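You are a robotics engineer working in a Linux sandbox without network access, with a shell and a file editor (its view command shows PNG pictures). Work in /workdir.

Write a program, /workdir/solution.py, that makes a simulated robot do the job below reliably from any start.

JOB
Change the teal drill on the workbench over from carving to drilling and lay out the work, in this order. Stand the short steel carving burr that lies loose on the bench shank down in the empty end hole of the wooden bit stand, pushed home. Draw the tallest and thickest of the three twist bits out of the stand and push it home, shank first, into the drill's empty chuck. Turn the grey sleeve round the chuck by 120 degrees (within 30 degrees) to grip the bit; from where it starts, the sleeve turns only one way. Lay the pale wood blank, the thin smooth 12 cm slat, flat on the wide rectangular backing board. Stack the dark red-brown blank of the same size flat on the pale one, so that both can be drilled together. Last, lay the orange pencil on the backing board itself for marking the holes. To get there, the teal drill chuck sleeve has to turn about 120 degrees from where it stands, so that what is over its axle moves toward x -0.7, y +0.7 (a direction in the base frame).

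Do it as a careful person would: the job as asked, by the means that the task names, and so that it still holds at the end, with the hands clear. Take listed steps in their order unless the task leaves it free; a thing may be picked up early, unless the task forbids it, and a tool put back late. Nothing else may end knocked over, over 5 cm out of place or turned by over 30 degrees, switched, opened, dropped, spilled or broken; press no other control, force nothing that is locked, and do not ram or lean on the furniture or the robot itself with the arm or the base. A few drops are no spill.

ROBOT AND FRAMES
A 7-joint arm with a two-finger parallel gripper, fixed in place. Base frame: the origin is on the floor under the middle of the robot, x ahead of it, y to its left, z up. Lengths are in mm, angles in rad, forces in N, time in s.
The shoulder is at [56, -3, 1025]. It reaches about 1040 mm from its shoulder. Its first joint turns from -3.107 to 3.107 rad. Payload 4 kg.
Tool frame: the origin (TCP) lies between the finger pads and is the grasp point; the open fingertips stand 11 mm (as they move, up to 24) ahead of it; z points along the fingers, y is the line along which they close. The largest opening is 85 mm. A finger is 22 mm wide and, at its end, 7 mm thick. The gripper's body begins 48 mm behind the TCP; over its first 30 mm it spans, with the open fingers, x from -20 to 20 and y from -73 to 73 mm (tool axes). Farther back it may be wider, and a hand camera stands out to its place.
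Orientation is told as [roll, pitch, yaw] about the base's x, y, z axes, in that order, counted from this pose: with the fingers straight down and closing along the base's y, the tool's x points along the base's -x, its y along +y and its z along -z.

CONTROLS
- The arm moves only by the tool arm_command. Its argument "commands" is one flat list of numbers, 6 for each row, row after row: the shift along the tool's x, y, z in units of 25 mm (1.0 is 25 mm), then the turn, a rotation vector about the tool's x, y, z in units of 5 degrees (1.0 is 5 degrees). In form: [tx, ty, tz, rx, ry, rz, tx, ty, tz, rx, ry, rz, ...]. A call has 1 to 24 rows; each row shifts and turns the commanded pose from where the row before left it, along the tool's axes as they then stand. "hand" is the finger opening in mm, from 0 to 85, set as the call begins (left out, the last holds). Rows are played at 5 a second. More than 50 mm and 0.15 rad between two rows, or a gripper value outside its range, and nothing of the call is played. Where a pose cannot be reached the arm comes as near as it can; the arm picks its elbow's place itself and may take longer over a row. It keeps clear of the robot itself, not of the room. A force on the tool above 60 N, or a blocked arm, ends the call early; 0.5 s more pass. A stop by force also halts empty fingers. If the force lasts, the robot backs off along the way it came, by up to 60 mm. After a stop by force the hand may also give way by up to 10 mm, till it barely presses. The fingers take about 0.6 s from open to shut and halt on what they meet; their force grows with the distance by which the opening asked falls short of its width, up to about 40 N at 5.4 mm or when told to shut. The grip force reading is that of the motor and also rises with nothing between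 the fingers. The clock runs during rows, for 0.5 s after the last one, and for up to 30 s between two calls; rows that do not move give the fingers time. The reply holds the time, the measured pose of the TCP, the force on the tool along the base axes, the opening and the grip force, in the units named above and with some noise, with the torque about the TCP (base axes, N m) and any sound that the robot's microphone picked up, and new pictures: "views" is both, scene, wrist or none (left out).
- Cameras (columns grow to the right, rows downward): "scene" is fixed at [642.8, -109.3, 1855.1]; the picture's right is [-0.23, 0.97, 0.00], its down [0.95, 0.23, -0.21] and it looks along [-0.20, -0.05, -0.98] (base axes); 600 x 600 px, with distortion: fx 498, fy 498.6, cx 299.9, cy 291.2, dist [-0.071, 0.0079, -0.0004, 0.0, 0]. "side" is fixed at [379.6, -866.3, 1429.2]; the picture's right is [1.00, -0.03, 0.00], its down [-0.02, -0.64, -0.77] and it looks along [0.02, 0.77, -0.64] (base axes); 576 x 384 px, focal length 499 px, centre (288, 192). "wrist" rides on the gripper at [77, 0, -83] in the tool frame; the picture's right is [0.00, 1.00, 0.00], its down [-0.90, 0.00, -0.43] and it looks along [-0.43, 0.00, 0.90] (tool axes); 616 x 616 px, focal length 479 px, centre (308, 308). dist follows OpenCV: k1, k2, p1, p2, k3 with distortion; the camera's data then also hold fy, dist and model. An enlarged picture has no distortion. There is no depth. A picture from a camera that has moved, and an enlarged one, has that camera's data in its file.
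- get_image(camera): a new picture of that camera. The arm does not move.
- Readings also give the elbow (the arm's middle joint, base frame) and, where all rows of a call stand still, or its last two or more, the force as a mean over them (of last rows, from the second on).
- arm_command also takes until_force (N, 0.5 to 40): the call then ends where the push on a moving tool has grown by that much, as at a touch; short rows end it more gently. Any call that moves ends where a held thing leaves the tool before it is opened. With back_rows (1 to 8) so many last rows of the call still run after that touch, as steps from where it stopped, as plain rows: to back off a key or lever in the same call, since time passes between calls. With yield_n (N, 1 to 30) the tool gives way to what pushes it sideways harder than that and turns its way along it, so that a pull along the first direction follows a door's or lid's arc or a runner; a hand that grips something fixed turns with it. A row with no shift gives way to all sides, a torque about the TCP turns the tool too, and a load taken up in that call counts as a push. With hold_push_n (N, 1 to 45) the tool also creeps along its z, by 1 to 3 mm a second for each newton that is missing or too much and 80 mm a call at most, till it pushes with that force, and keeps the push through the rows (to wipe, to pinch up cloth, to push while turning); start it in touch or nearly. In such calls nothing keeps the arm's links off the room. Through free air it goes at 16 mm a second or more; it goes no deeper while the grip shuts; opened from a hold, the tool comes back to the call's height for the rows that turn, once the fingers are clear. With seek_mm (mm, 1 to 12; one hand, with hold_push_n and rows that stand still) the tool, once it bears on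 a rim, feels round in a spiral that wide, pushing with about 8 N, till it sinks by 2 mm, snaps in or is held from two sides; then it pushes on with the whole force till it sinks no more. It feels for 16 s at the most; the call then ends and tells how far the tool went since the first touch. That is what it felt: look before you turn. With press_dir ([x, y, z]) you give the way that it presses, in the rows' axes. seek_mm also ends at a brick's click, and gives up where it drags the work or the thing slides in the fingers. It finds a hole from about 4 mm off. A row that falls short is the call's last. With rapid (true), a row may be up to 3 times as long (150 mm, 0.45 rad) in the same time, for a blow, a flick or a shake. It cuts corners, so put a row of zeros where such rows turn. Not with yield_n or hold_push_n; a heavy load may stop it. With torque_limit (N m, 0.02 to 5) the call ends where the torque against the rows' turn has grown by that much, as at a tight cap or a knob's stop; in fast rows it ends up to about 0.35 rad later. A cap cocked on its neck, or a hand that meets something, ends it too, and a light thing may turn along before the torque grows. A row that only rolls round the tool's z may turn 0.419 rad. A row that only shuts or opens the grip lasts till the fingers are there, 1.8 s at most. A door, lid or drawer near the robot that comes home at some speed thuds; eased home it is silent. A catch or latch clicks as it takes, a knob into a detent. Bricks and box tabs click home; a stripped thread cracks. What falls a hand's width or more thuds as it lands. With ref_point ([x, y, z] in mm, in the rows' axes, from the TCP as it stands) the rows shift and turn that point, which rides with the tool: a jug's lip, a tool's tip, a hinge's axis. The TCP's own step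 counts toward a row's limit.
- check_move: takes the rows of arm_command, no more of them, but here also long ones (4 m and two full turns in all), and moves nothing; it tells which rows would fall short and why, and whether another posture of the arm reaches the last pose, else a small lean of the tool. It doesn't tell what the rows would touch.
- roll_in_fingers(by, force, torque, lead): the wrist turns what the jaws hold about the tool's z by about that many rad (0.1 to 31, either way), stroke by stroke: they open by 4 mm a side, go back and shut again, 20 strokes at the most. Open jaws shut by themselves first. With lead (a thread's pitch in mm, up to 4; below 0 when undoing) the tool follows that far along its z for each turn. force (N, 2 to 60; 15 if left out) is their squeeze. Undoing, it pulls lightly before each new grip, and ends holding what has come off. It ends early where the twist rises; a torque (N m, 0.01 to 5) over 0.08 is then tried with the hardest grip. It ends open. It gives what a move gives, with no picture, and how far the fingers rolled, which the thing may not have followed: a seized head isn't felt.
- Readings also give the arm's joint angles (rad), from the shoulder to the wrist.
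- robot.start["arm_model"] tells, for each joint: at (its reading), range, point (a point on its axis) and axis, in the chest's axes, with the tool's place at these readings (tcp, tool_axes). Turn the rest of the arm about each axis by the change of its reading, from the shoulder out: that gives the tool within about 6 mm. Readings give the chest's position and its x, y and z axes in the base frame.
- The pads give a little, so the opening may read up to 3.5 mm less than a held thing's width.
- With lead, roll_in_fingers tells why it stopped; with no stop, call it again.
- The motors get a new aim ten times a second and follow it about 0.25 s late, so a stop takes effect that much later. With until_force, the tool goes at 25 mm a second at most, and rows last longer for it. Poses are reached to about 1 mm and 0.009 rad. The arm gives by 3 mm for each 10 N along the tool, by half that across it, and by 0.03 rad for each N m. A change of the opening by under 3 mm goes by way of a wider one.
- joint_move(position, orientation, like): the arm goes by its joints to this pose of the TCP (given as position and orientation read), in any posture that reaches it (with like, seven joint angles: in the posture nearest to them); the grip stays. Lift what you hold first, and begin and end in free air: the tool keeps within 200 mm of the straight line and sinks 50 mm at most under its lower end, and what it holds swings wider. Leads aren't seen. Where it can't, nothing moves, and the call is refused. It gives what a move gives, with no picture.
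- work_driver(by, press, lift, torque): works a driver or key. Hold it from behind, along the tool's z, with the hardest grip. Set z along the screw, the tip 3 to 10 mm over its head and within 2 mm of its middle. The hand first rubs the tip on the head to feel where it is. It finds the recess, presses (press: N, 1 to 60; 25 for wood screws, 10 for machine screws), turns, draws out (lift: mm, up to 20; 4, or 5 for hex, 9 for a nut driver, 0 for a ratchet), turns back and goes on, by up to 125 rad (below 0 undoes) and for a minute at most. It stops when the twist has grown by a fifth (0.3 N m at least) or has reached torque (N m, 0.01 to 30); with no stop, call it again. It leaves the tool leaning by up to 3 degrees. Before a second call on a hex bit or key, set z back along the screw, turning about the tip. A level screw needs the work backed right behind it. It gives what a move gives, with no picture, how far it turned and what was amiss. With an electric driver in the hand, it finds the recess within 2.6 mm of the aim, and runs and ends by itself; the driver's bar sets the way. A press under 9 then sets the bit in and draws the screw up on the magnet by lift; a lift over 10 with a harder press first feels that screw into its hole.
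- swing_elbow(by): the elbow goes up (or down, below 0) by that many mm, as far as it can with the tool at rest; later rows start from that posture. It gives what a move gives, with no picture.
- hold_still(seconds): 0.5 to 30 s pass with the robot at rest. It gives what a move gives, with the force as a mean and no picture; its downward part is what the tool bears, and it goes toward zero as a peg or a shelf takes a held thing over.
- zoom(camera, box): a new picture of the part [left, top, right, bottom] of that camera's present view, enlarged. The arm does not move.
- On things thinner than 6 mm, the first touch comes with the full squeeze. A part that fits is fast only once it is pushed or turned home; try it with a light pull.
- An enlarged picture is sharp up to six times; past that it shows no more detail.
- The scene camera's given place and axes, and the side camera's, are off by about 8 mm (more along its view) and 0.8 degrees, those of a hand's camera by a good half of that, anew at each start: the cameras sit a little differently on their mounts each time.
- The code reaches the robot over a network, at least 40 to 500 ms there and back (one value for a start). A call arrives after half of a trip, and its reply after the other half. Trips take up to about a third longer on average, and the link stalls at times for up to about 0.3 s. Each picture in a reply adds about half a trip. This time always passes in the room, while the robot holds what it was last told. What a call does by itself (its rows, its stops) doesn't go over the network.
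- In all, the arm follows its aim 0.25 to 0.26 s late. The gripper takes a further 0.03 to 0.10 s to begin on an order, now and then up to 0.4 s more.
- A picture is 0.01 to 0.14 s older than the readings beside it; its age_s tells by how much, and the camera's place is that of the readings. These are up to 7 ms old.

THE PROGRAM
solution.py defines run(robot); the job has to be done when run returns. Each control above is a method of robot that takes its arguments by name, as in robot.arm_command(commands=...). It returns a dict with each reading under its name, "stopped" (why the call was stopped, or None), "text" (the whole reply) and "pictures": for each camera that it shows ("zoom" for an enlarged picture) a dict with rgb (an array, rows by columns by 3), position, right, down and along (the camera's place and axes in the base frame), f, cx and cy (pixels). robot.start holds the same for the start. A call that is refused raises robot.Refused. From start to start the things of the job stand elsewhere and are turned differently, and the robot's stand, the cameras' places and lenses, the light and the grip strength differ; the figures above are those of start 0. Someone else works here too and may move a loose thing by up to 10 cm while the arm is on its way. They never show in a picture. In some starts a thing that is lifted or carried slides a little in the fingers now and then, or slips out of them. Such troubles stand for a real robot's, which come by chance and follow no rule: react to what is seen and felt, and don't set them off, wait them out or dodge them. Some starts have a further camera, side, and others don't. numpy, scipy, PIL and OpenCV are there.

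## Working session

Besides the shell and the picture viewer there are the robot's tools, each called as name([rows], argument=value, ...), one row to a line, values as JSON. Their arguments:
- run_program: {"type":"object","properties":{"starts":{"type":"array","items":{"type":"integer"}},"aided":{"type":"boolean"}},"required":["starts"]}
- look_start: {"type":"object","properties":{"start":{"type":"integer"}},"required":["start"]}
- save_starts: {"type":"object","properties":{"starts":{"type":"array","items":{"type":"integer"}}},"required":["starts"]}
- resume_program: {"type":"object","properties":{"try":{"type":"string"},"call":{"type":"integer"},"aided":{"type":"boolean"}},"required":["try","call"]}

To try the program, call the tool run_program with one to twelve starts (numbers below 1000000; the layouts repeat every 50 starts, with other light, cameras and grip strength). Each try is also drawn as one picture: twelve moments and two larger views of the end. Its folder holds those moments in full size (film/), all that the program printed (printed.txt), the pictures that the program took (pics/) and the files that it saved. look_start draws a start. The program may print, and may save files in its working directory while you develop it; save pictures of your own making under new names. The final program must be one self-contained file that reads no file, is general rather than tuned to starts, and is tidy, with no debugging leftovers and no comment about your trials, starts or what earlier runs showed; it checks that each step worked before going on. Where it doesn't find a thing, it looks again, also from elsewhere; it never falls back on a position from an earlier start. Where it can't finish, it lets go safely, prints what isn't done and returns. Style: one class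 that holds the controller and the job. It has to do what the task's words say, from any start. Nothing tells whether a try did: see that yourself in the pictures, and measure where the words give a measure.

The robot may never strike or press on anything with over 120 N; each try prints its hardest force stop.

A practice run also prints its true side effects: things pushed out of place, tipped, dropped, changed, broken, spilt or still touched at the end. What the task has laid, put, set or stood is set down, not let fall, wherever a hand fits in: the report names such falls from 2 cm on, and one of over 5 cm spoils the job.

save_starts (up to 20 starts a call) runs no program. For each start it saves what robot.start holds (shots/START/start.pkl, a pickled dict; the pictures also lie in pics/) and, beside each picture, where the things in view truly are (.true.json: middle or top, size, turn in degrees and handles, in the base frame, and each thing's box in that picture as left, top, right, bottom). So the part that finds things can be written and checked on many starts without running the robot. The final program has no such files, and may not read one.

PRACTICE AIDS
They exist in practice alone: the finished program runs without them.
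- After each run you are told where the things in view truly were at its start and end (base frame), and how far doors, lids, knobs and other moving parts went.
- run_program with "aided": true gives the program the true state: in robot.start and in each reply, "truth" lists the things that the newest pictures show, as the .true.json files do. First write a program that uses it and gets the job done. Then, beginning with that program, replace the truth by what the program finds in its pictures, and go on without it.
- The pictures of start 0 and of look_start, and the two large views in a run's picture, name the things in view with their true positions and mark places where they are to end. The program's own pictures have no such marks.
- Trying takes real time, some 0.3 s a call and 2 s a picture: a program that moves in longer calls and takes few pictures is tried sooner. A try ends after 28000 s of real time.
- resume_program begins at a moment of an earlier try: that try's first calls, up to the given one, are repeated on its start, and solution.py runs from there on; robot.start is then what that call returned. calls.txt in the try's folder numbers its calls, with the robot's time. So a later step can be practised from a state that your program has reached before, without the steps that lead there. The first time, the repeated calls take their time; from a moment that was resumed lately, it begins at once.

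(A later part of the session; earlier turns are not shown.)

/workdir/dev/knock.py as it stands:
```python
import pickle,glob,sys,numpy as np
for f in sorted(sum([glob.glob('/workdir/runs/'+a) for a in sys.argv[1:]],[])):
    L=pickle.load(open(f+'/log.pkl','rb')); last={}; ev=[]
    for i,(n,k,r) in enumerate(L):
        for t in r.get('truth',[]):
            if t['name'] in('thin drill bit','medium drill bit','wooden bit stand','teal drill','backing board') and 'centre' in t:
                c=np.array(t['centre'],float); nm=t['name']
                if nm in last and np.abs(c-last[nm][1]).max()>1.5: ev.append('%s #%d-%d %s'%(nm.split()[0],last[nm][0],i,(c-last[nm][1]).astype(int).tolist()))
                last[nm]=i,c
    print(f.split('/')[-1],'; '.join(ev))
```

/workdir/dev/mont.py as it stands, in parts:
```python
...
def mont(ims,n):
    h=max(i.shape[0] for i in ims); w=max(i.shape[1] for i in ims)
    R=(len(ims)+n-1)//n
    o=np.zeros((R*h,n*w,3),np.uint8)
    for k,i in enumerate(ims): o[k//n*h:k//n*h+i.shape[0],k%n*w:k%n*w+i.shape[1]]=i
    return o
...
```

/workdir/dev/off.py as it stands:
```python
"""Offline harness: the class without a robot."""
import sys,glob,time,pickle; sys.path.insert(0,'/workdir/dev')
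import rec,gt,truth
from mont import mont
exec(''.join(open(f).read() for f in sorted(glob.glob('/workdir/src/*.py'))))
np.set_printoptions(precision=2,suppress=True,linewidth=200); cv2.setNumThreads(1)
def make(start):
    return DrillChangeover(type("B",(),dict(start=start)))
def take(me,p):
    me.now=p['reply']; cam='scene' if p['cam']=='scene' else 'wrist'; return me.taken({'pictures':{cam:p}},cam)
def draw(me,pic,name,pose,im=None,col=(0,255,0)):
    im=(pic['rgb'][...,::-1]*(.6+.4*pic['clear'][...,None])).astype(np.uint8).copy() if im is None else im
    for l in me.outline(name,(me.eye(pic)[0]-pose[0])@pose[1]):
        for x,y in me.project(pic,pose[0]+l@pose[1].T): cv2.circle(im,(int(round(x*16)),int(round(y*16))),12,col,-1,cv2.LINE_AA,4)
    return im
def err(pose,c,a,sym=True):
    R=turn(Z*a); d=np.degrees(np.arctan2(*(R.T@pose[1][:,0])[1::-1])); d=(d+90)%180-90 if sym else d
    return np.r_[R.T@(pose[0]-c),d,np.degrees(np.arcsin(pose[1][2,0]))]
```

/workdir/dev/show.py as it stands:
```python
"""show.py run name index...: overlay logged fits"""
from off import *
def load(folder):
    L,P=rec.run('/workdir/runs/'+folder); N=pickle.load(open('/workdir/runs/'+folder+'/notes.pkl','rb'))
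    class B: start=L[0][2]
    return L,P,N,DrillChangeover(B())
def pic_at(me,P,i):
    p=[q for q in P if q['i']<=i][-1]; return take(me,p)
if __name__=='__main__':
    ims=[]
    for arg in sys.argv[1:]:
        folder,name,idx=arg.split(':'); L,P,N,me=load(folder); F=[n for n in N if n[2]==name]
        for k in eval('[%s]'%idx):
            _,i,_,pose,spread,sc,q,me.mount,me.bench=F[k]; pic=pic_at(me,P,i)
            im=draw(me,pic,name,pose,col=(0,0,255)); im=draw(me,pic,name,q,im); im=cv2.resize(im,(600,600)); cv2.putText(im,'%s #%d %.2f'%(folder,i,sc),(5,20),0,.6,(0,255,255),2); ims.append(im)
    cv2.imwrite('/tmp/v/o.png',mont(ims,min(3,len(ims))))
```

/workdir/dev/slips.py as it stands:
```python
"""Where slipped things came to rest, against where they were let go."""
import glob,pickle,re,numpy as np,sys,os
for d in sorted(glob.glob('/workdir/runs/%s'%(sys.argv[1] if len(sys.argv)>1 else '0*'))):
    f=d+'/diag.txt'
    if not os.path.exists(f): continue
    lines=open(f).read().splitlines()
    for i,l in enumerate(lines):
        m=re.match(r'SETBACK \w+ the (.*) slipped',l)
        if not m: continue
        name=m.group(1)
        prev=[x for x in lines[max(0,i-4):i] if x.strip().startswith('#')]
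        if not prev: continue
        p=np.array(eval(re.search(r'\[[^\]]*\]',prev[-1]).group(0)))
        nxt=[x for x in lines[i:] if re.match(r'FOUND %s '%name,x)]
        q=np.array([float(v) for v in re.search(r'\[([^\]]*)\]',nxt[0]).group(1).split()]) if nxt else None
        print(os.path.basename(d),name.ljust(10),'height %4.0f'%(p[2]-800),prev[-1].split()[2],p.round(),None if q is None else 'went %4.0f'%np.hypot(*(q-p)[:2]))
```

run_program(starts=[261,172,238,181,276,283,305,310,312,318])

```text
start 261: the program ran to its end; ended at 802 s after 359 calls; force stops 0; side effects: none; picture: runs/033_start261/film.png
truly, at the start (base frame, mm): carving burr middle [40.0, -404.0, 803.0], turned 28.0 degrees; fourth stand hole top [138.0, -480.0, 808.0], turned -90.0 degrees; thick drill bit middle [166.0, -480.0, 857.0], turned 180.0 degrees; teal drill chuck mouth top [4.0, -604.0, 835.0], turned 89.0 degrees; teal drill chuck sleeve middle [-9.0, -604.0, 835.0], turned to 0.0 degrees (shut 0.0, open 240.0); pale wood blank middle [287.0, -329.0, 809.0], turned -141.0 degrees; backing board top [450.0, -610.0, 822.0], turned -90.0 degrees; dark wood blank middle [442.0, -398.0, 809.0], turned 175.0 degrees; orange pencil middle [582.0, -468.0, 803.0], turned 37.0 degrees; medium drill bit middle [194.0, -480.0, 852.0], turned -180.0 degrees; thin drill bit middle [222.0, -480.0, 847.0], turned 180.0 degrees; wooden bit stand middle [180.0, -480.0, 817.0], turned 180.0 degrees; teal drill chuck middle [1.0, -604.0, 835.0], turned to 0.0 degrees (shut 0.0, open 360.0)
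truly, at the end (base frame, mm): carving burr middle [137.0, -480.0, 834.0], turned -3.0 degrees; fourth stand hole top [138.0, -480.0, 808.0], turned -90.0 degrees; thick drill bit middle [53.0, -605.0, 832.0], turned 80.0 degrees; teal drill chuck mouth top [4.0, -604.0, 835.0], turned 88.0 degrees; teal drill chuck sleeve middle [-9.0, -604.0, 835.0], turned to 118.2 degrees (shut 0.0, open 240.0); pale wood blank middle [349.0, -610.0, 831.0], turned -180.0 degrees; backing board top [450.0, -610.0, 822.0], turned -90.0 degrees; dark wood blank middle [349.0, -610.0, 849.0], turned 0.0 degrees; orange pencil middle [519.0, -590.0, 825.0], turned 0.0 degrees; backing board middle [450.0, -610.0, 811.0], turned -180.0 degrees; wood paring middle [560.0, -715.0, 802.0], turned 10.0 degrees; thin drill bit middle [222.0, -480.0, 847.0], turned -180.0 degrees; sanding block middle [640.0, -780.0, 815.0], turned 180.0 degrees; medium drill bit middle [194.0, -480.0, 852.0], turned -180.0 degrees; open polish tin middle [490.0, -885.0, 814.0], turned -90.0 degrees; wood paring middle [780.0, -560.0, 802.0], turned -30.0 degrees
truly, parts that move: teal drill chuck sleeve turns from 0 (shut) to 240 (open) degrees: 0 at the start, 0 to 118.2 on the way, 118.2 at the end; teal drill chuck turns from 0 (shut) to 360 (open) degrees: 0 at the start, 0 to 0.2 on the way, 0.1 at the end; middle bench drawer slides from 0 (shut) to 360 (open) mm: 0 at the start, 0 to 0 on the way, 0 at the end; teal drill direction switch slides from 0 (shut) to 6 (open) mm: -0 at the start, -0 to -0 on the way, -0 at the end; teal drill trigger slides from 0 (shut) to 9 (open) mm: -0 at the start, -0 to -0 on the way, -0 at the end; teal drill lock button slides from 0 (shut) to 4 (open) mm: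 -0 at the start, -0 to -0 on the way, -0 at the end; left bench drawer slides from 0 (shut) to 360 (open) mm: 0 at the start, 0 to 0 on the way, 0 at the end; right bench drawer slides from 0 (shut) to 360 (open) mm: 0 at the start, 0 to 0 on the way, 0 at the end
The job is done.
calls 360 cpu 89 MB 285

start 172: the program ran to its end; ended at 671 s after 370 calls; force stops 0; side effects: none; picture: runs/033_start172/film.png
truly, at the start (base frame, mm): carving burr middle [40.0, -404.0, 803.0], turned 28.0 degrees; fourth stand hole top [138.0, -480.0, 808.0], turned -90.0 degrees; thick drill bit middle [166.0, -480.0, 857.0], turned 180.0 degrees; teal drill chuck mouth top [4.0, -604.0, 835.0], turned 89.0 degrees; teal drill chuck sleeve middle [-9.0, -604.0, 835.0], turned to 0.0 degrees (shut 0.0, open 240.0); pale wood blank middle [168.0, -378.0, 809.0], turned 129.0 degrees; backing board top [450.0, -610.0, 822.0], turned -90.0 degrees; dark wood blank middle [367.0, -323.0, 809.0], turned 16.0 degrees; orange pencil middle [621.0, -328.0, 803.0], turned -130.0 degrees; medium drill bit middle [194.0, -480.0, 852.0], turned 180.0 degrees; thin drill bit middle [222.0, -480.0, 847.0], turned 180.0 degrees; wooden bit stand middle [180.0, -480.0, 817.0], turned 180.0 degrees; teal drill chuck middle [1.0, -604.0, 835.0], turned to 0.0 degrees (shut 0.0, open 360.0)
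truly, at the end (base frame, mm): carving burr middle [138.0, -479.0, 834.0], turned -6.0 degrees; fourth stand hole top [138.0, -480.0, 808.0], turned -90.0 degrees; thick drill bit middle [53.0, -605.0, 832.0], turned 84.0 degrees; teal drill chuck mouth top [4.0, -605.0, 835.0], turned 88.0 degrees; teal drill chuck sleeve middle [-9.0, -604.0, 835.0], turned to 119.2 degrees (shut 0.0, open 240.0); pale wood blank middle [349.0, -611.0, 831.0], turned -180.0 degrees; backing board top [450.0, -610.0, 822.0], turned -90.0 degrees; dark wood blank middle [348.0, -611.0, 849.0], turned -180.0 degrees; orange pencil middle [502.0, -589.0, 825.0], turned 180.0 degrees; backing board middle [450.0, -610.0, 811.0], turned 180.0 degrees; wood paring middle [560.0, -715.0, 802.0], turned 10.0 degrees; thin drill bit middle [222.0, -480.0, 847.0], turned 180.0 degrees; sanding block middle [640.0, -780.0, 815.0], turned 180.0 degrees; medium drill bit middle [194.0, -480.0, 852.0], turned 180.0 degrees; open polish tin middle [490.0, -885.0, 814.0], turned -90.0 degrees; wood paring middle [780.0, -560.0, 802.0], turned -30.0 degrees
truly, parts that move: teal drill chuck sleeve turns from 0 (shut) to 240 (open) degrees: 0 at the start, 0 to 119.2 on the way, 119.2 at the end; teal drill chuck turns from 0 (shut) to 360 (open) degrees: 0 at the start, -0.1 to 0 on the way, -0.1 at the end; teal drill direction switch slides from 0 (shut) to 6 (open) mm: -0 at the start, -0 to -0 on the way, -0 at the end; teal drill trigger slides from 0 (shut) to 9 (open) mm: -0 at the start, -0 to -0 on the way, -0 at the end; teal drill lock button slides from 0 (shut) to 4 (open) mm: -0 at the start, -0 to -0 on the way, -0 at the end; vice screw bar turns from -2700 (shut) to 1350 (open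) degrees: 0 at the start, 0 to 0 on the way, 0 at the end; vice jaw slides from -30 (shut) to 15 (open) mm: 0 at the start, 0 to 0 on the way, 0 at the end; middle bench drawer slides from 0 (shut) to 360 (open) mm: 0 at the start, 0 to 0 on the way, 0 at the end
The job is done.
calls 371 cpu 92 MB 286

start 238: the program ran to its end; ended at 923 s after 415 calls; force stops 0; side effects: none; picture: runs/033_start238/film.png
truly, at the start (base frame, mm): carving burr middle [90.0, -404.0, 803.0], turned 28.0 degrees; fourth stand hole top [188.0, -480.0, 808.0], turned -90.0 degrees; thick drill bit middle [216.0, -480.0, 857.0], turned 180.0 degrees; teal drill chuck mouth top [54.0, -604.0, 835.0], turned 89.0 degrees; teal drill chuck sleeve middle [41.0, -604.0, 835.0], turned to 0.0 degrees (shut 0.0, open 240.0); pale wood blank middle [279.0, -372.0, 809.0], turned 96.0 degrees; backing board top [500.0, -610.0, 822.0], turned -90.0 degrees; dark wood blank middle [530.0, -352.0, 809.0], turned -145.0 degrees; orange pencil middle [751.0, -387.0, 803.0], turned -77.0 degrees; medium drill bit middle [244.0, -480.0, 852.0], turned 180.0 degrees
truly, at the end (base frame, mm): carving burr middle [187.0, -479.0, 834.0], turned 12.0 degrees; fourth stand hole top [188.0, -480.0, 808.0], turned -90.0 degrees; thick drill bit middle [103.0, -606.0, 832.0], turned 80.0 degrees; teal drill chuck mouth top [54.0, -604.0, 835.0], turned 88.0 degrees; teal drill chuck sleeve middle [41.0, -604.0, 835.0], turned to 119.9 degrees (shut 0.0, open 240.0); pale wood blank middle [401.0, -610.0, 831.0], turned 0.0 degrees; backing board top [500.0, -610.0, 822.0], turned -90.0 degrees; dark wood blank middle [397.0, -610.0, 849.0], turned 0.0 degrees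; orange pencil middle [568.0, -609.0, 825.0], turned 0.0 degrees; backing board middle [500.0, -610.0, 811.0], turned 180.0 degrees; wood paring middle [610.0, -715.0, 802.0], turned 10.0 degrees; sanding block middle [690.0, -780.0, 815.0], turned 180.0 degrees; medium drill bit middle [244.0, -480.0, 852.0], turned 180.0 degrees; open polish tin middle [540.0, -885.0, 814.0], turned -90.0 degrees; wood paring middle [830.0, -560.0, 802.0], turned -30.0 degrees; wood paring middle [260.0, -720.0, 802.0], turned -60.0 degrees
truly, parts that move: teal drill chuck sleeve turns from 0 (shut) to 240 (open) degrees: 0 at the start, 0 to 119.9 on the way, 119.9 at the end; teal drill chuck turns from 0 (shut) to 360 (open) degrees: 0 at the start, 0 to 0.3 on the way, 0.2 at the end; middle bench drawer slides from 0 (shut) to 360 (open) mm: 0 at the start, 0 to 0 on the way, 0 at the end; teal drill direction switch slides from 0 (shut) to 6 (open) mm: -0 at the start, -0 to -0 on the way, -0 at the end; teal drill trigger slides from 0 (shut) to 9 (open) mm: -0 at the start, -0 to -0 on the way, -0 at the end; teal drill lock button slides from 0 (shut) to 4 (open) mm: -0 at the start, -0 to -0 on the way, -0 at the end; vice screw bar turns from -2700 (shut) to 1350 (open) degrees: 0 at the start, 0 to 0 on the way, 0 at the end; vice jaw slides from -30 (shut) to 15 (open) mm: 0 at the start, 0 to 0 on the way, 0 at the end
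stack_dark: the dark blank slipped out of the fingers
The job is done.
calls 416 cpu 107 MB 292

start 181: the program ran to its end; ended at 745 s after 374 calls; force stops 0; side effects: none; picture: runs/033_start181/film.png
truly, at the start (base frame, mm): carving burr middle [40.0, -404.0, 803.0], turned 28.0 degrees; fourth stand hole top [138.0, -480.0, 808.0], turned -90.0 degrees; thick drill bit middle [166.0, -480.0, 857.0], turned 180.0 degrees; teal drill chuck mouth top [4.0, -604.0, 835.0], turned 89.0 degrees; teal drill chuck sleeve middle [-9.0, -604.0, 835.0], turned to 0.0 degrees (shut 0.0, open 240.0); pale wood blank middle [340.0, -317.0, 809.0], turned 64.0 degrees; backing board top [450.0, -610.0, 822.0], turned -90.0 degrees; dark wood blank middle [397.0, -483.0, 809.0], turned 180.0 degrees; orange pencil middle [707.0, -308.0, 803.0], turned -146.0 degrees; vice screw bar middle [880.0, -259.0, 850.0], turned to 0.0 degrees (shut -2700.0, open 1350.0); thin drill bit middle [222.0, -480.0, 847.0], turned 180.0 degrees
truly, at the end (base frame, mm): carving burr middle [137.0, -480.0, 834.0], turned 10.0 degrees; fourth stand hole top [138.0, -480.0, 808.0], turned -90.0 degrees; thick drill bit middle [53.0, -605.0, 832.0], turned 63.0 degrees; teal drill chuck mouth top [4.0, -605.0, 835.0], turned 88.0 degrees; teal drill chuck sleeve middle [-9.0, -604.0, 835.0], turned to 120.3 degrees (shut 0.0, open 240.0); pale wood blank middle [347.0, -611.0, 831.0], turned 0.0 degrees; backing board top [450.0, -610.0, 822.0], turned -90.0 degrees; dark wood blank middle [348.0, -611.0, 849.0], turned 0.0 degrees; orange pencil middle [500.0, -590.0, 825.0], turned -180.0 degrees; backing board middle [450.0, -610.0, 811.0], turned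 180.0 degrees; wood paring middle [560.0, -715.0, 802.0], turned 10.0 degrees; thin drill bit middle [222.0, -480.0, 847.0], turned 180.0 degrees; sanding block middle [640.0, -780.0, 815.0], turned 180.0 degrees; medium drill bit middle [194.0, -480.0, 852.0], turned 180.0 degrees; open polish tin middle [490.0, -885.0, 814.0], turned -90.0 degrees; wood paring middle [780.0, -560.0, 802.0], turned -30.0 degrees
truly, parts that move: teal drill chuck sleeve turns from 0 (shut) to 240 (open) degrees: 0 at the start, 0 to 120.3 on the way, 120.3 at the end; vice screw bar turns from -2700 (shut) to 1350 (open) degrees: 0 at the start, 0 to 0 on the way, 0 at the end; teal drill chuck turns from 0 (shut) to 360 (open) degrees: 0 at the start, -0.1 to 0 on the way, -0.1 at the end; middle bench drawer slides from 0 (shut) to 360 (open) mm: 0 at the start, 0 to 0 on the way, 0 at the end; teal drill direction switch slides from 0 (shut) to 6 (open) mm: -0 at the start, -0 to -0 on the way, -0 at the end; teal drill trigger slides from 0 (shut) to 9 (open) mm: -0 at the start, -0 to -0 on the way, -0 at the end; teal drill lock button slides from 0 (shut) to 4 (open) mm: -0 at the start, -0 to -0 on the way, -0 at the end; vice jaw slides from -30 (shut) to 15 (open) mm: 0 at the start, 0 to 0 on the way, 0 at the end
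The job is done.
calls 375 cpu 106 MB 281

start 276: the program ran to its end; ended at 763 s after 394 calls; force stops 0; side effects: none; picture: runs/033_start276/film.png
truly, at the start (base frame, mm): carving burr middle [90.0, -404.0, 803.0], turned 28.0 degrees; fourth stand hole top [188.0, -480.0, 808.0], turned -90.0 degrees; thick drill bit middle [216.0, -480.0, 857.0], turned 180.0 degrees; teal drill chuck mouth top [54.0, -604.0, 835.0], turned 89.0 degrees; teal drill chuck sleeve middle [41.0, -604.0, 835.0], turned to 0.0 degrees (shut 0.0, open 240.0); pale wood blank middle [224.0, -604.0, 809.0], turned -9.0 degrees; backing board top [500.0, -610.0, 822.0], turned -90.0 degrees; dark wood blank middle [278.0, -326.0, 809.0], turned 81.0 degrees; orange pencil middle [583.0, -354.0, 803.0], turned -169.0 degrees; medium drill bit middle [244.0, -480.0, 852.0], turned 180.0 degrees; thin drill bit middle [272.0, -480.0, 847.0], turned 180.0 degrees; wooden bit stand middle [230.0, -480.0, 817.0], turned 180.0 degrees
truly, at the end (base frame, mm): carving burr middle [188.0, -480.0, 834.0], turned -13.0 degrees; fourth stand hole top [188.0, -480.0, 808.0], turned -90.0 degrees; thick drill bit middle [103.0, -605.0, 832.0], turned -112.0 degrees; teal drill chuck mouth top [54.0, -604.0, 835.0], turned 88.0 degrees; teal drill chuck sleeve middle [41.0, -604.0, 835.0], turned to 118.0 degrees (shut 0.0, open 240.0); pale wood blank middle [398.0, -610.0, 831.0], turned 0.0 degrees; backing board top [500.0, -610.0, 822.0], turned -90.0 degrees; dark wood blank middle [399.0, -609.0, 849.0], turned 0.0 degrees; orange pencil middle [551.0, -607.0, 825.0], turned 160.0 degrees; backing board middle [500.0, -610.0, 811.0], turned 180.0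 degrees; wood paring middle [610.0, -715.0, 802.0], turned 10.0 degrees; sanding block middle [690.0, -780.0, 815.0], turned 180.0 degrees; thin drill bit middle [272.0, -480.0, 847.0], turned 180.0 degrees; medium drill bit middle [244.0, -480.0, 852.0], turned 180.0 degrees; open polish tin middle [540.0, -885.0, 814.0], turned -90.0 degrees; wood paring middle [830.0, -560.0, 802.0], turned -30.0 degrees
truly, parts that move: teal drill chuck sleeve turns from 0 (shut) to 240 (open) degrees: 0 at the start, 0 to 118 on the way, 118 at the end; teal drill chuck turns from 0 (shut) to 360 (open) degrees: 0 at the start, 0 to 0.3 on the way, 0.2 at the end; middle bench drawer slides from 0 (shut) to 360 (open) mm: 0 at the start, 0 to 0 on the way, 0 at the end; teal drill direction switch slides from 0 (shut) to 6 (open) mm: -0 at the start, -0 to -0 on the way, -0 at the end; teal drill trigger slides from 0 (shut) to 9 (open) mm: -0 at the start, -0 to -0 on the way, -0 at the end; teal drill lock button slides from 0 (shut) to 4 (open) mm: -0 at the start, -0 to -0 on the way, -0 at the end; vice screw bar turns from -2700 (shut) to 1350 (open) degrees: 0 at the start, 0 to 0 on the way, 0 at the end; vice jaw slides from -30 (shut) to 15 (open) mm: 0 at the start, 0 to 0 on the way, 0 at the end
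stack_dark: the dark blank is no longer where it was
The job is done.
calls 395 cpu 105 MB 290

start 283: the program ran to its end; ended at 846 s after 402 calls; force stops 0; side effects: none; picture: runs/033_start283/film.png
truly, at the start (base frame, mm): carving burr middle [279.0, -292.0, 803.0], turned 73.0 degrees; fourth stand hole top [402.0, -277.0, 808.0], turned -45.0 degrees; thick drill bit middle [422.0, -257.0, 857.0], turned -135.0 degrees; teal drill chuck mouth top [394.0, -459.0, 835.0], turned 134.0 degrees; teal drill chuck sleeve middle [385.0, -468.0, 835.0], turned to 0.0 degrees (shut 0.0, open 240.0); pale wood blank middle [286.0, -183.0, 809.0], turned 11.0 degrees; backing board top [714.0, -148.0, 822.0], turned -45.0 degrees; dark wood blank middle [590.0, 94.0, 809.0], turned 149.0 degrees; orange pencil middle [727.0, 122.0, 803.0], turned 23.0 degrees; thin drill bit middle [461.0, -218.0, 847.0], turned -135.0 degrees; medium drill bit middle [441.0, -237.0, 852.0], turned -135.0 degrees; wooden bit stand middle [431.0, -247.0, 817.0], turned -135.0 degrees; backing board middle [714.0, -148.0, 811.0], turned -135.0 degrees
truly, at the end (base frame, mm): carving burr middle [402.0, -277.0, 834.0], turned 26.0 degrees; fourth stand hole top [402.0, -277.0, 808.0], turned -45.0 degrees; thick drill bit middle [431.0, -426.0, 832.0], turned -29.0 degrees; teal drill chuck mouth top [396.0, -460.0, 835.0], turned 133.0 degrees; teal drill chuck sleeve middle [386.0, -469.0, 835.0], turned to 119.2 degrees (shut 0.0, open 240.0); pale wood blank middle [644.0, -218.0, 831.0], turned -135.0 degrees; backing board top [714.0, -148.0, 822.0], turned -45.0 degrees; dark wood blank middle [644.0, -219.0, 849.0], turned -135.0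 degrees; orange pencil middle [764.0, -101.0, 825.0], turned 45.0 degrees; backing board middle [714.0, -148.0, 811.0], turned -135.0 degrees; wood paring middle [866.0, -145.0, 802.0], turned 55.0 degrees; sanding block middle [969.0, -134.0, 815.0], turned -135.0 degrees; open polish tin middle [937.0, -314.0, 814.0], turned -45.0 degrees; wood paring middle [622.0, -396.0, 802.0], turned -15.0 degrees; wood paring middle [912.0, 121.0, 802.0], turned 15.0 degrees; paint brush middle [813.0, -431.0, 808.0], turned -135.0 degrees
truly, parts that move: teal drill chuck sleeve turns from 0 (shut) to 240 (open) degrees: 0 at the start, 0 to 119.2 on the way, 119.2 at the end; teal drill chuck turns from 0 (shut) to 360 (open) degrees: 0 at the start, 0 to 0.1 on the way, 0.1 at the end; teal drill direction switch slides from 0 (shut) to 6 (open) mm: -0 at the start, -0 to -0 on the way, -0 at the end; teal drill trigger slides from 0 (shut) to 9 (open) mm: -0 at the start, -0 to -0 on the way, -0 at the end; teal drill lock button slides from 0 (shut) to 4 (open) mm: -0 at the start, -0 to -0 on the way, -0 at the end; vice jaw slides from -30 (shut) to 15 (open) mm: 0 at the start, 0 to 0 on the way, 0 at the end; vice screw bar turns from -2700 (shut) to 1350 (open) degrees: 0 at the start, 0 to 0 on the way, 0 at the end; spring clamp arm turns from 0 (shut) to 42 (open) degrees: -0 at the start, -0 to -0 on the way, -0 at the end
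stack_dark: the dark blank slipped out of the fingers
The job is done.
calls 403 cpu 98 MB 284

start 305: the program ran to its end; ended at 889 s after 415 calls; force stops 0; side effects: none; picture: runs/033_start305/film.png
truly, at the start (base frame, mm): carving burr middle [90.0, -404.0, 803.0], turned 28.0 degrees; fourth stand hole top [188.0, -480.0, 808.0], turned -90.0 degrees; thick drill bit middle [216.0, -480.0, 857.0], turned 180.0 degrees; teal drill chuck mouth top [54.0, -604.0, 835.0], turned 89.0 degrees; teal drill chuck sleeve middle [41.0, -604.0, 835.0], turned to 0.0 degrees (shut 0.0, open 240.0); pale wood blank middle [428.0, -436.0, 809.0], turned -41.0 degrees; backing board top [500.0, -610.0, 822.0], turned -90.0 degrees; dark wood blank middle [675.0, -371.0, 809.0], turned -108.0 degrees; orange pencil middle [561.0, -409.0, 803.0], turned -122.0 degrees; medium drill bit middle [244.0, -480.0, 852.0], turned 180.0 degrees; wooden bit stand middle [230.0, -480.0, 817.0], turned 180.0 degrees; backing board middle [500.0, -610.0, 811.0], turned 180.0 degrees
truly, at the end (base frame, mm): carving burr middle [187.0, -479.0, 834.0], turned 10.0 degrees; fourth stand hole top [188.0, -480.0, 808.0], turned -90.0 degrees; thick drill bit middle [103.0, -606.0, 832.0], turned -100.0 degrees; teal drill chuck mouth top [54.0, -604.0, 835.0], turned 88.0 degrees; teal drill chuck sleeve middle [41.0, -604.0, 835.0], turned to 119.1 degrees (shut 0.0, open 240.0); pale wood blank middle [399.0, -609.0, 831.0], turned 0.0 degrees; backing board top [500.0, -610.0, 822.0], turned -90.0 degrees; dark wood blank middle [398.0, -608.0, 849.0], turned 0.0 degrees; orange pencil middle [569.0, -613.0, 825.0], turned -20.0 degrees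; backing board middle [500.0, -610.0, 811.0], turned 180.0 degrees; wood paring middle [610.0, -715.0, 802.0], turned 10.0 degrees; sanding block middle [690.0, -780.0, 815.0], turned 180.0 degrees; medium drill bit middle [244.0, -480.0, 852.0], turned 180.0 degrees; open polish tin middle [540.0, -885.0, 814.0], turned -90.0 degrees; wood paring middle [830.0, -560.0, 802.0], turned -30.0 degrees; wood paring middle [260.0, -720.0, 802.0], turned -60.0 degrees
truly, parts that move: teal drill chuck sleeve turns from 0 (shut) to 240 (open) degrees: 0 at the start, 0 to 119.2 on the way, 119.1 at the end; teal drill chuck turns from 0 (shut) to 360 (open) degrees: 0 at the start, 0 to 0.3 on the way, 0.2 at the end; middle bench drawer slides from 0 (shut) to 360 (open) mm: 0 at the start, 0 to 0 on the way, 0 at the end; teal drill direction switch slides from 0 (shut) to 6 (open) mm: -0 at the start, -0 to -0 on the way, -0 at the end; teal drill trigger slides from 0 (shut) to 9 (open) mm: -0 at the start, -0 to -0 on the way, -0 at the end; teal drill lock button slides from 0 (shut) to 4 (open) mm: -0 at the start, -0 to -0 on the way, -0 at the end; vice jaw slides from -30 (shut) to 15 (open) mm: 0 at the start, 0 to 0 on the way, 0 at the end; vice screw bar turns from -2700 (shut) to 1350 (open) degrees: 0 at the start, 0 to 0 on the way, 0 at the end
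lay_pale: the pale blank slipped out of the fingers
The job is done.
calls 416 cpu 98 MB 285

start 310: the program ran to its end; ended at 634 s after 350 calls; force stops 0; side effects: none; picture: runs/033_start310/film.png
truly, at the start (base frame, mm): carving burr middle [40.0, -404.0, 803.0], turned 28.0 degrees; fourth stand hole top [138.0, -480.0, 808.0], turned -90.0 degrees; thick drill bit middle [166.0, -480.0, 857.0], turned 180.0 degrees; teal drill chuck mouth top [4.0, -604.0, 835.0], turned 89.0 degrees; teal drill chuck sleeve middle [-9.0, -604.0, 835.0], turned to 0.0 degrees (shut 0.0, open 240.0); pale wood blank middle [446.0, -415.0, 809.0], turned -109.0 degrees; backing board top [450.0, -610.0, 822.0], turned -90.0 degrees; dark wood blank middle [642.0, -298.0, 809.0], turned 152.0 degrees; orange pencil middle [590.0, -487.0, 803.0], turned 6.0 degrees; teal drill chuck middle [1.0, -604.0, 835.0], turned to 0.0 degrees (shut 0.0, open 360.0); teal drill middle [-147.0, -680.0, 827.0], turned 0.0 degrees; teal drill direction switch middle [-180.0, -646.0, 827.0], slid to -0.0 (shut 0.0, open 6.0); medium drill bit middle [194.0, -480.0, 852.0], turned 180.0 degrees; teal drill trigger middle [-187.0, -668.0, 828.0], slid to -0.0 (shut 0.0, open 9.0); wooden bit stand middle [180.0, -480.0, 817.0], turned 180.0 degrees; quench tin middle [-355.0, -570.0, 848.0], turned -90.0 degrees
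truly, at the end (base frame, mm): carving burr middle [137.0, -479.0, 834.0], turned -7.0 degrees; fourth stand hole top [138.0, -480.0, 808.0], turned -90.0 degrees; thick drill bit middle [53.0, -606.0, 832.0], turned 80.0 degrees; teal drill chuck mouth top [4.0, -605.0, 835.0], turned 88.0 degrees; teal drill chuck sleeve middle [-9.0, -605.0, 835.0], turned to 119.5 degrees (shut 0.0, open 240.0); pale wood blank middle [350.0, -611.0, 831.0], turned 180.0 degrees; backing board top [450.0, -610.0, 822.0], turned -90.0 degrees; dark wood blank middle [350.0, -610.0, 849.0], turned -180.0 degrees; orange pencil middle [519.0, -613.0, 825.0], turned -20.0 degrees; backing board middle [450.0, -610.0, 811.0], turned 180.0 degrees; wood paring middle [560.0, -715.0, 802.0], turned 10.0 degrees; sanding block middle [640.0, -780.0, 815.0], turned 180.0 degrees; medium drill bit middle [194.0, -480.0, 852.0], turned 180.0 degrees; open polish tin middle [490.0, -885.0, 814.0], turned -90.0 degrees; wood paring middle [210.0, -720.0, 802.0], turned -60.0 degrees; wood paring middle [780.0, -560.0, 802.0], turned -30.0 degrees
truly, parts that move: teal drill chuck sleeve turns from 0 (shut) to 240 (open) degrees: 0 at the start, 0 to 119.5 on the way, 119.5 at the end; teal drill chuck turns from 0 (shut) to 360 (open) degrees: 0 at the start, -0.1 to 0 on the way, -0.1 at the end; teal drill direction switch slides from 0 (shut) to 6 (open) mm: -0 at the start, -0 to -0 on the way, -0 at the end; teal drill trigger slides from 0 (shut) to 9 (open) mm: -0 at the start, -0 to -0 on the way, -0 at the end; middle bench drawer slides from 0 (shut) to 360 (open) mm: 0 at the start, 0 to 0 on the way, 0 at the end; teal drill lock button slides from 0 (shut) to 4 (open) mm: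 -0 at the start, -0 to -0 on the way, -0 at the end; left bench drawer slides from 0 (shut) to 360 (open) mm: 0 at the start, 0 to 0 on the way, 0 at the end; vice screw bar turns from -2700 (shut) to 1350 (open) degrees: 0 at the start, 0 to 0 on the way, 0 at the end
The job is done.
calls 351 cpu 90 MB 287

start 312: the program ran to its end; ended at 789 s after 398 calls; force stops 0; side effects: none; picture: runs/033_start312/film.png
truly, at the start (base frame, mm): carving burr middle [40.0, -404.0, 803.0], turned 28.0 degrees; fourth stand hole top [138.0, -480.0, 808.0], turned -90.0 degrees; thick drill bit middle [166.0, -480.0, 857.0], turned 180.0 degrees; teal drill chuck mouth top [4.0, -604.0, 835.0], turned 89.0 degrees; teal drill chuck sleeve middle [-9.0, -604.0, 835.0], turned to 0.0 degrees (shut 0.0, open 240.0); pale wood blank middle [358.0, -378.0, 809.0], turned -89.0 degrees; backing board top [450.0, -610.0, 822.0], turned -90.0 degrees; dark wood blank middle [655.0, -345.0, 809.0], turned -6.0 degrees; orange pencil middle [363.0, -484.0, 803.0], turned -179.0 degrees; medium drill bit middle [194.0, -480.0, 852.0], turned 180.0 degrees; thin drill bit middle [222.0, -480.0, 847.0], turned 180.0 degrees; wooden bit stand middle [180.0, -480.0, 817.0], turned 180.0 degrees; teal drill chuck middle [1.0, -604.0, 835.0], turned to 0.0 degrees (shut 0.0, open 360.0)
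truly, at the end (base frame, mm): carving burr middle [139.0, -480.0, 834.0], turned -16.0 degrees; fourth stand hole top [138.0, -480.0, 808.0], turned -90.0 degrees; thick drill bit middle [53.0, -606.0, 832.0], turned 16.0 degrees; teal drill chuck mouth top [4.0, -605.0, 835.0], turned 88.0 degrees; teal drill chuck sleeve middle [-9.0, -605.0, 835.0], turned to 120.5 degrees (shut 0.0, open 240.0); pale wood blank middle [351.0, -610.0, 831.0], turned -180.0 degrees; backing board top [450.0, -610.0, 822.0], turned -90.0 degrees; dark wood blank middle [351.0, -610.0, 849.0], turned 0.0 degrees; orange pencil middle [502.0, -608.0, 825.0], turned 160.0 degrees; backing board middle [450.0, -610.0, 811.0], turned 180.0 degrees; wood paring middle [560.0, -715.0, 802.0], turned 10.0 degrees; sanding block middle [640.0, -780.0, 815.0], turned 180.0 degrees; thin drill bit middle [222.0, -480.0, 847.0], turned -180.0 degrees; open polish tin middle [490.0, -885.0, 814.0], turned -90.0 degrees; medium drill bit middle [194.0, -480.0, 852.0], turned -180.0 degrees; wood paring middle [210.0, -720.0, 802.0], turned -60.0 degrees
truly, parts that move: teal drill chuck sleeve turns from 0 (shut) to 240 (open) degrees: 0 at the start, 0 to 120.5 on the way, 120.5 at the end; teal drill chuck turns from 0 (shut) to 360 (open) degrees: 0 at the start, -0.1 to 0 on the way, -0.1 at the end; teal drill direction switch slides from 0 (shut) to 6 (open) mm: -0 at the start, -0 to -0 on the way, -0 at the end; teal drill trigger slides from 0 (shut) to 9 (open) mm: -0 at the start, -0 to -0 on the way, -0 at the end; teal drill lock button slides from 0 (shut) to 4 (open) mm: -0 at the start, -0 to -0 on the way, -0 at the end; vice jaw slides from -30 (shut) to 15 (open) mm: 0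 at the start, 0 to 0 on the way, 0 at the end; vice screw bar turns from -2700 (shut) to 1350 (open) degrees: 0 at the start, 0 to 0 on the way, 0 at the end; middle bench drawer slides from 0 (shut) to 360 (open) mm: 0 at the start, 0 to 0 on the way, 0 at the end
lay_pale: the pale blank is no longer where it was
The job is done.
calls 399 cpu 103 MB 288

start 318: the program ran to its end; ended at 737 s after 409 calls; force stops 0; side effects: none; picture: runs/033_start318/film.png
truly, at the start (base frame, mm): carving burr middle [40.0, -404.0, 803.0], turned 28.0 degrees; fourth stand hole top [138.0, -480.0, 808.0], turned -90.0 degrees; thick drill bit middle [166.0, -480.0, 857.0], turned 180.0 degrees; teal drill chuck mouth top [4.0, -604.0, 835.0], turned 89.0 degrees; teal drill chuck sleeve middle [-9.0, -604.0, 835.0], turned to 0.0 degrees (shut 0.0, open 240.0); pale wood blank middle [356.0, -344.0, 809.0], turned 92.0 degrees; backing board top [450.0, -610.0, 822.0], turned -90.0 degrees; dark wood blank middle [459.0, -460.0, 809.0], turned -34.0 degrees; orange pencil middle [595.0, -347.0, 803.0], turned -50.0 degrees; medium drill bit middle [194.0, -480.0, 852.0], turned -180.0 degrees; thin drill bit middle [222.0, -480.0, 847.0], turned 180.0 degrees; wooden bit stand middle [180.0, -480.0, 817.0], turned 180.0 degrees
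truly, at the end (base frame, mm): carving burr middle [138.0, -481.0, 834.0], turned -4.0 degrees; fourth stand hole top [138.0, -480.0, 808.0], turned -90.0 degrees; thick drill bit middle [53.0, -605.0, 832.0], turned 80.0 degrees; teal drill chuck mouth top [4.0, -604.0, 835.0], turned 88.0 degrees; teal drill chuck sleeve middle [-9.0, -604.0, 835.0], turned to 120.2 degrees (shut 0.0, open 240.0); pale wood blank middle [350.0, -610.0, 831.0], turned 0.0 degrees; backing board top [450.0, -610.0, 822.0], turned -90.0 degrees; dark wood blank middle [348.0, -610.0, 849.0], turned 0.0 degrees; orange pencil middle [519.0, -613.0, 825.0], turned -20.0 degrees; backing board middle [450.0, -610.0, 811.0], turned -180.0 degrees; wood paring middle [560.0, -715.0, 802.0], turned 10.0 degrees; sanding block middle [640.0, -780.0, 815.0], turned 180.0 degrees; medium drill bit middle [194.0, -480.0, 852.0], turned -180.0 degrees; open polish tin middle [490.0, -885.0, 814.0], turned -90.0 degrees; wood paring middle [210.0, -720.0, 802.0], turned -60.0 degrees; wood paring middle [780.0, -560.0, 802.0], turned -30.0 degrees
truly, parts that move: teal drill chuck sleeve turns from 0 (shut) to 240 (open) degrees: 0 at the start, 0 to 120.2 on the way, 120.2 at the end; teal drill chuck turns from 0 (shut) to 360 (open) degrees: 0 at the start, -0.1 to 0 on the way, -0.1 at the end; middle bench drawer slides from 0 (shut) to 360 (open) mm: 0 at the start, 0 to 0 on the way, 0 at the end; teal drill direction switch slides from 0 (shut) to 6 (open) mm: -0 at the start, -0 to -0 on the way, -0 at the end; teal drill trigger slides from 0 (shut) to 9 (open) mm: -0 at the start, -0 to -0 on the way, -0 at the end; teal drill lock button slides from 0 (shut) to 4 (open) mm: -0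 at the start, -0 to -0 on the way, -0 at the end; vice screw bar turns from -2700 (shut) to 1350 (open) degrees: 0 at the start, 0 to 0 on the way, 0 at the end; vice jaw slides from -30 (shut) to 15 (open) mm: 0 at the start, 0 to 0 on the way, 0 at the end
lay_pale: the pale blank slipped out of the fingers
The job is done.
calls 410 cpu 105 MB 287
```

```bash
cd /workdir/dev; python3 slips.py '033*'; python3 knock.py '033*'; OMP_NUM_THREADS=1 python3 - <<'E'
import pickle,glob,numpy as np
for d in sorted(glob.glob('/workdir/runs/033*')):
    L=pickle.load(open(d+'/log.pkl','rb'))
    hs=[(round(r['position'][2]-800)) for i,(n,a,r) in enumerate(L) if n=='joint_move' and r['gripper_force']>10 and i>262]
    print(d[-8:],hs)
E
grep -h -A4 "search pale blank" /workdir/runs/033*/diag.txt | grep -c . ; OMP_NUM_THREADS=1 python3 - <<'E'
from show import *
import glob
ims=[]
for d in sorted(glob.glob('/workdir/runs/033*'))[:8]:
    folder=d.split('/')[-1]; L,P,N,me=load(folder)
    F=[n for n in N if n[2]=='pale blank' and n[4][0]==5]
    F=[n for n in F if [x[2] for x in L[:n[1]+1] if 'width' in x[2]][-1]['width']<50][-3:]
    _,i,_,pose,spread,sc,q,me.mount,me.bench=max(F,key=lambda n:n[5]); pic=pic_at(me,P,i)
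    im=draw(me,pic,'pale blank',q); im=cv2.resize(im,(450,450)); cv2.putText(im,'%s #%d %.2f'%(folder,i,sc),(5,20),0,.6,(0,0,255),2); ims.append(im)
cv2.imwrite('/tmp/v/o.png',mont(ims,4))
E
```

```text
033_start238 dark blank height   74 arm_c [ 530. -352.  874.] went    1
033_start283 dark blank height  130 joint [ 558. -151.  930.] went  121
033_start305 pale blank height   73 arm_c [ 427. -436.  873.] went    1
033_start318 pale blank height   82 joint [ 371. -475.  882.] went   81
033_start172 
033_start181 
033_start238 
033_start261 
033_start276 
033_start283 
033_start305 
033_start310 
033_start312 
033_start318 
start172 [148, 141, 93, 78]
start181 [78, 174, 93, 78]
start238 [148, 141, 93, 228, 226, 186]
start261 [79, 141, 92, 78]
start276 [79, 162, 93, 78]
start283 [191, 130, 141, 93, 78]
start305 [78, 147, 157, 96, 135, 148]
start310 [78, 160, 95, 78]
start312 [78, 127, 95, 107]
start318 [82, 78, 141, 94, 78]
347
```

View /tmp/v/o.png

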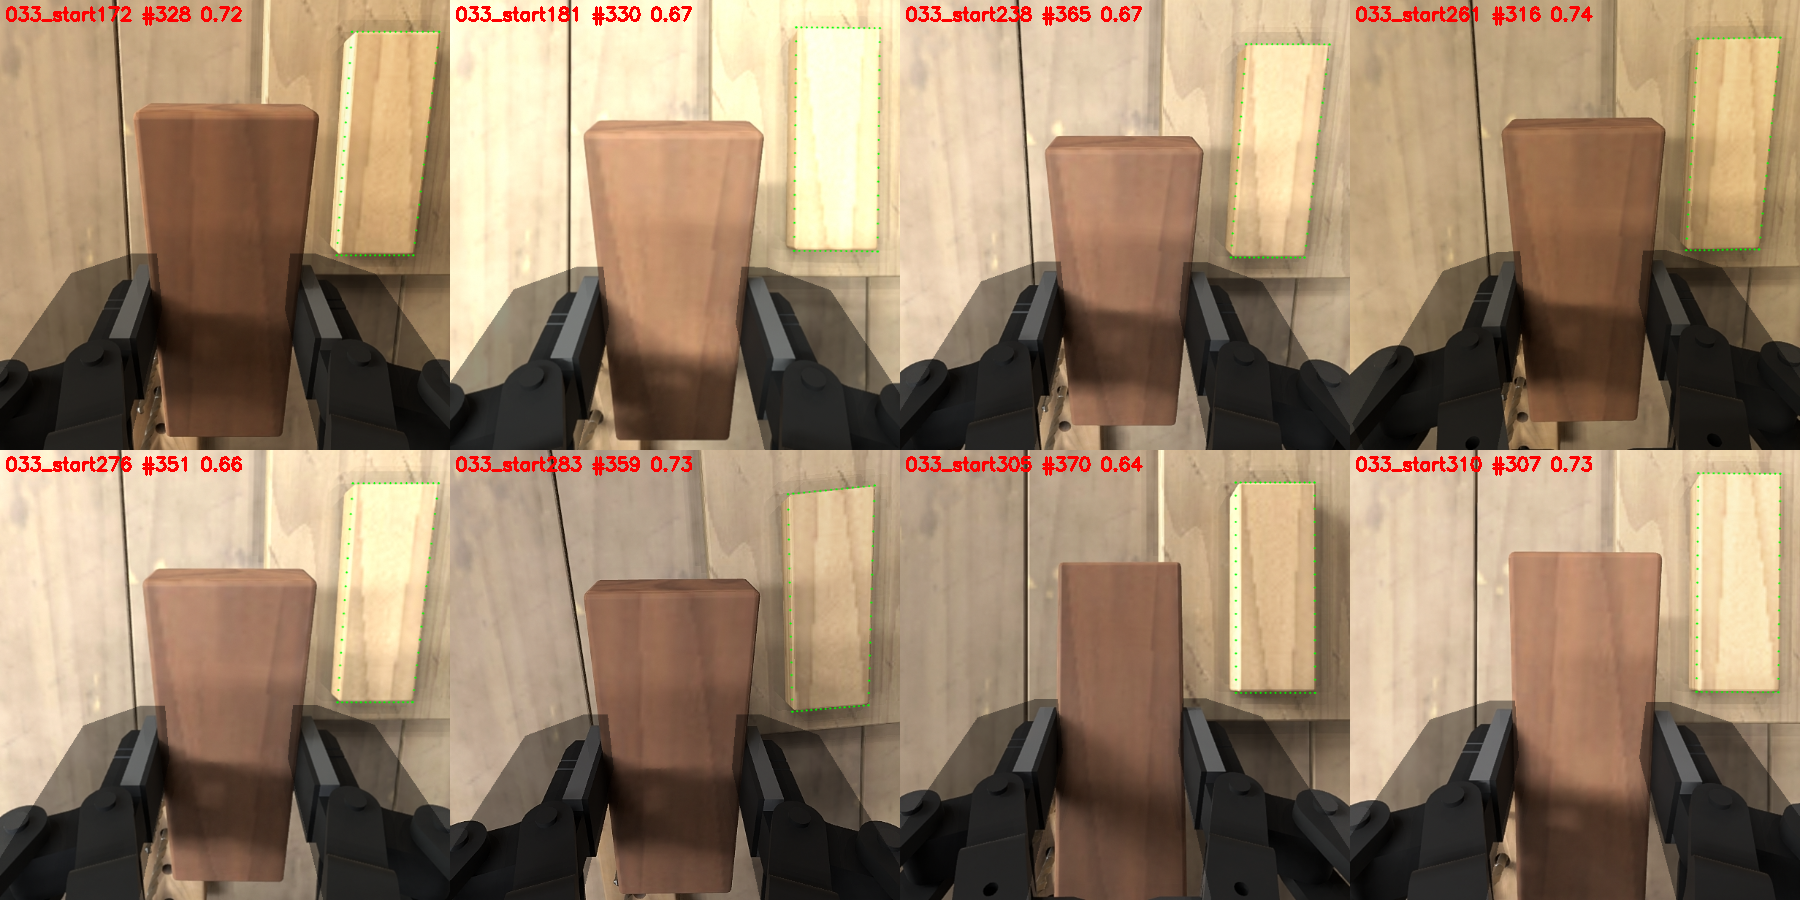

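```bash
cd /workdir/dev; OMP_NUM_THREADS=1 python3 - <<'E'
import pickle,glob,numpy as np
np.set_printoptions(suppress=True,linewidth=200)
for d,a,b in (('033_start238',396,411),('033_start305',392,412)):
  L=pickle.load(open('/workdir/runs/%s/log.pkl'%d,'rb'))
  print(L[0][2]['arm_model']['range'])
  for i in range(a,b):
    n,k,r=L[i][:3]
    if 'position' in r: print(i,n[:5],r['position'],np.round(r['orientation'],2),r['width'],r['joint angles'])
E
```

```text
[[-3.05433, 3.05433], [-2.19911, 2.19911], [-3.05433, 3.05433], [0.03491, 2.53073], [-3.05433, 3.05433], [-2.04204, 2.04204], [-3.05433, 3.05433]]
396 arm_c [743.5, -362.2, 824.9] [0.   0.79 1.8 ] 7.8 [-0.192, 1.134, 0.098, 0.969, 0.859, 0.86, -1.651]
397 arm_c [744.5, -362.0, 874.0] [0.   0.79 1.8 ] 7.8 [-0.199, 1.07, 0.079, 0.942, 0.824, 0.925, -1.569]
398 arm_c [744.1, -363.1, 906.5] [0.   0.78 1.8 ] 7.8 [-0.208, 1.03, 0.065, 0.918, 0.801, 0.969, -1.51]
399 arm_c [744.8, -363.4, 947.4] [0.   0.78 1.8 ] 7.8 [-0.215, 0.99, 0.051, 0.867, 0.773, 1.031, -1.435]
400 arm_c [744.0, -363.8, 987.4] [0.   0.78 1.8 ] 7.8 [-0.222, 0.958, 0.04, 0.801, 0.747, 1.105, -1.361]
401 joint [685.7, -450.6, 1028.5] [0.06 0.53 2.16] 7.8 [-0.513, 0.867, 0.005, 0.707, 0.305, 1.129, -0.546]
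402 joint [610.1, -543.4, 1026.2] [-0.07  0.54  2.77] 7.8 [-0.909, 0.892, -0.005, 0.672, -0.346, 1.161, 0.621]
403 joint [543.3, -609.5, 986.1] [-0.    0.78  3.14] 7.8 [-1.159, 1.0, 0.014, 0.721, -0.789, 1.182, 1.381]
404 arm_c [542.5, -609.3, 876.1] [-0.01  0.78  3.13] 7.8 [-1.18, 1.098, -0.045, 0.869, -0.827, 0.997, 1.566]
406 arm_c [542.7, -609.1, 876.4] [0.   0.79 3.14] 7.8 [-1.185, 1.096, -0.052, 0.881, -0.834, 0.986, 1.581]
407 arm_c [542.0, -608.8, 849.8] [0.   0.79 3.14] 7.8 [-1.19, 1.129, -0.068, 0.901, -0.843, 0.948, 1.621]
408 arm_c [542.0, -609.0, 847.0] [0.   0.79 3.14] 7.8 [-1.192, 1.133, -0.07, 0.899, -0.843, 0.946, 1.625]
409 arm_c [542.0, -609.2, 847.0] [0.   0.79 3.14] 19.0 [-1.192, 1.134, -0.07, 0.899, -0.843, 0.946, 1.625]
410 arm_c [542.7, -608.6, 985.6] [0.   0.78 3.14] 19.0 [-1.168, 0.991, -0.019, 0.74, -0.763, 1.161, 1.382]
[[-3.05433, 3.05433], [-2.19911, 2.19911], [-3.05433, 3.05433], [0.03491, 2.53073], [-3.05433, 3.05433], [-2.04204, 2.04204], [-3.05433, 3.05433]]
392 arm_c [572.5, -392.3, 869.8] [0.   0.52 1.01] 85.2 [-0.405, 1.009, 0.024, 0.922, 0.515, 1.328, -1.866]
393 arm_c [572.7, -392.2, 870.3] [0.   0.52 1.01] 21.3 [-0.405, 1.007, 0.024, 0.923, 0.515, 1.328, -1.866]
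395 arm_c [571.7, -391.0, 829.6] [0.   0.52 1.01] 21.3 [-0.398, 1.051, 0.038, 0.967, 0.515, 1.25, -1.906]
397 arm_c [572.4, -391.1, 830.1] [0.   0.52 1.01] 21.3 [-0.398, 1.052, 0.038, 0.962, 0.513, 1.253, -1.904]
398 arm_c [573.0, -391.7, 826.1] [0.   0.52 1.01] 21.3 [-0.398, 1.059, 0.04, 0.96, 0.511, 1.248, -1.906]
399 arm_c [573.0, -391.6, 826.4] [0.   0.52 1.01] 7.9 [-0.398, 1.059, 0.04, 0.96, 0.513, 1.248, -1.906]
400 arm_c [572.3, -391.3, 877.1] [0.   0.52 1.01] 7.9 [-0.398, 0.998, 0.045, 0.92, 0.496, 1.335, -1.852]
401 arm_c [572.4, -391.8, 907.4] [0.   0.52 1.01] 7.9 [-0.396, 0.972, 0.049, 0.876, 0.487, 1.396, -1.815]
402 arm_c [572.9, -390.3, 947.9] [0.   0.52 1.01] 7.9 [-0.394, 0.941, 0.054, 0.81, 0.476, 1.48, -1.768]
403 joint [560.0, -573.7, 934.9] [-0.08  0.43  2.61] 7.9 [-0.956, 0.946, -0.005, 0.805, -0.279, 1.045, 0.539]
404 joint [548.8, -605.6, 948.0] [-0.    0.52  2.79] 7.9 [-1.025, 0.949, -0.026, 0.794, -0.346, 1.005, 0.789]
405 arm_c [549.3, -604.9, 877.8] [-0.    0.52  2.79] 7.9 [-1.033, 1.005, -0.052, 0.906, -0.361, 0.845, 0.85]
407 arm_c [549.9, -606.0, 879.3] [0.   0.51 2.81] 7.9 [-1.031, 1.012, -0.049, 0.881, -0.353, 0.867, 0.855]
408 arm_c [548.6, -607.3, 852.6] [0.   0.51 2.8 ] 7.9 [-1.038, 1.042, -0.059, 0.906, -0.358, 0.817, 0.878]
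409 arm_c [549.2, -606.5, 848.7] [0.   0.51 2.8 ] 7.9 [-1.038, 1.044, -0.063, 0.915, -0.36, 0.806, 0.881]
410 arm_c [549.2, -606.5, 848.7] [0.   0.51 2.8 ] 20.4 [-1.038, 1.044, -0.063, 0.915, -0.36, 0.806, 0.881]
411 arm_c [550.0, -606.3, 988.5] [0.   0.51 2.8 ] 20.4 [-1.019, 0.948, -0.021, 0.661, -0.321, 1.141, 0.747]
```

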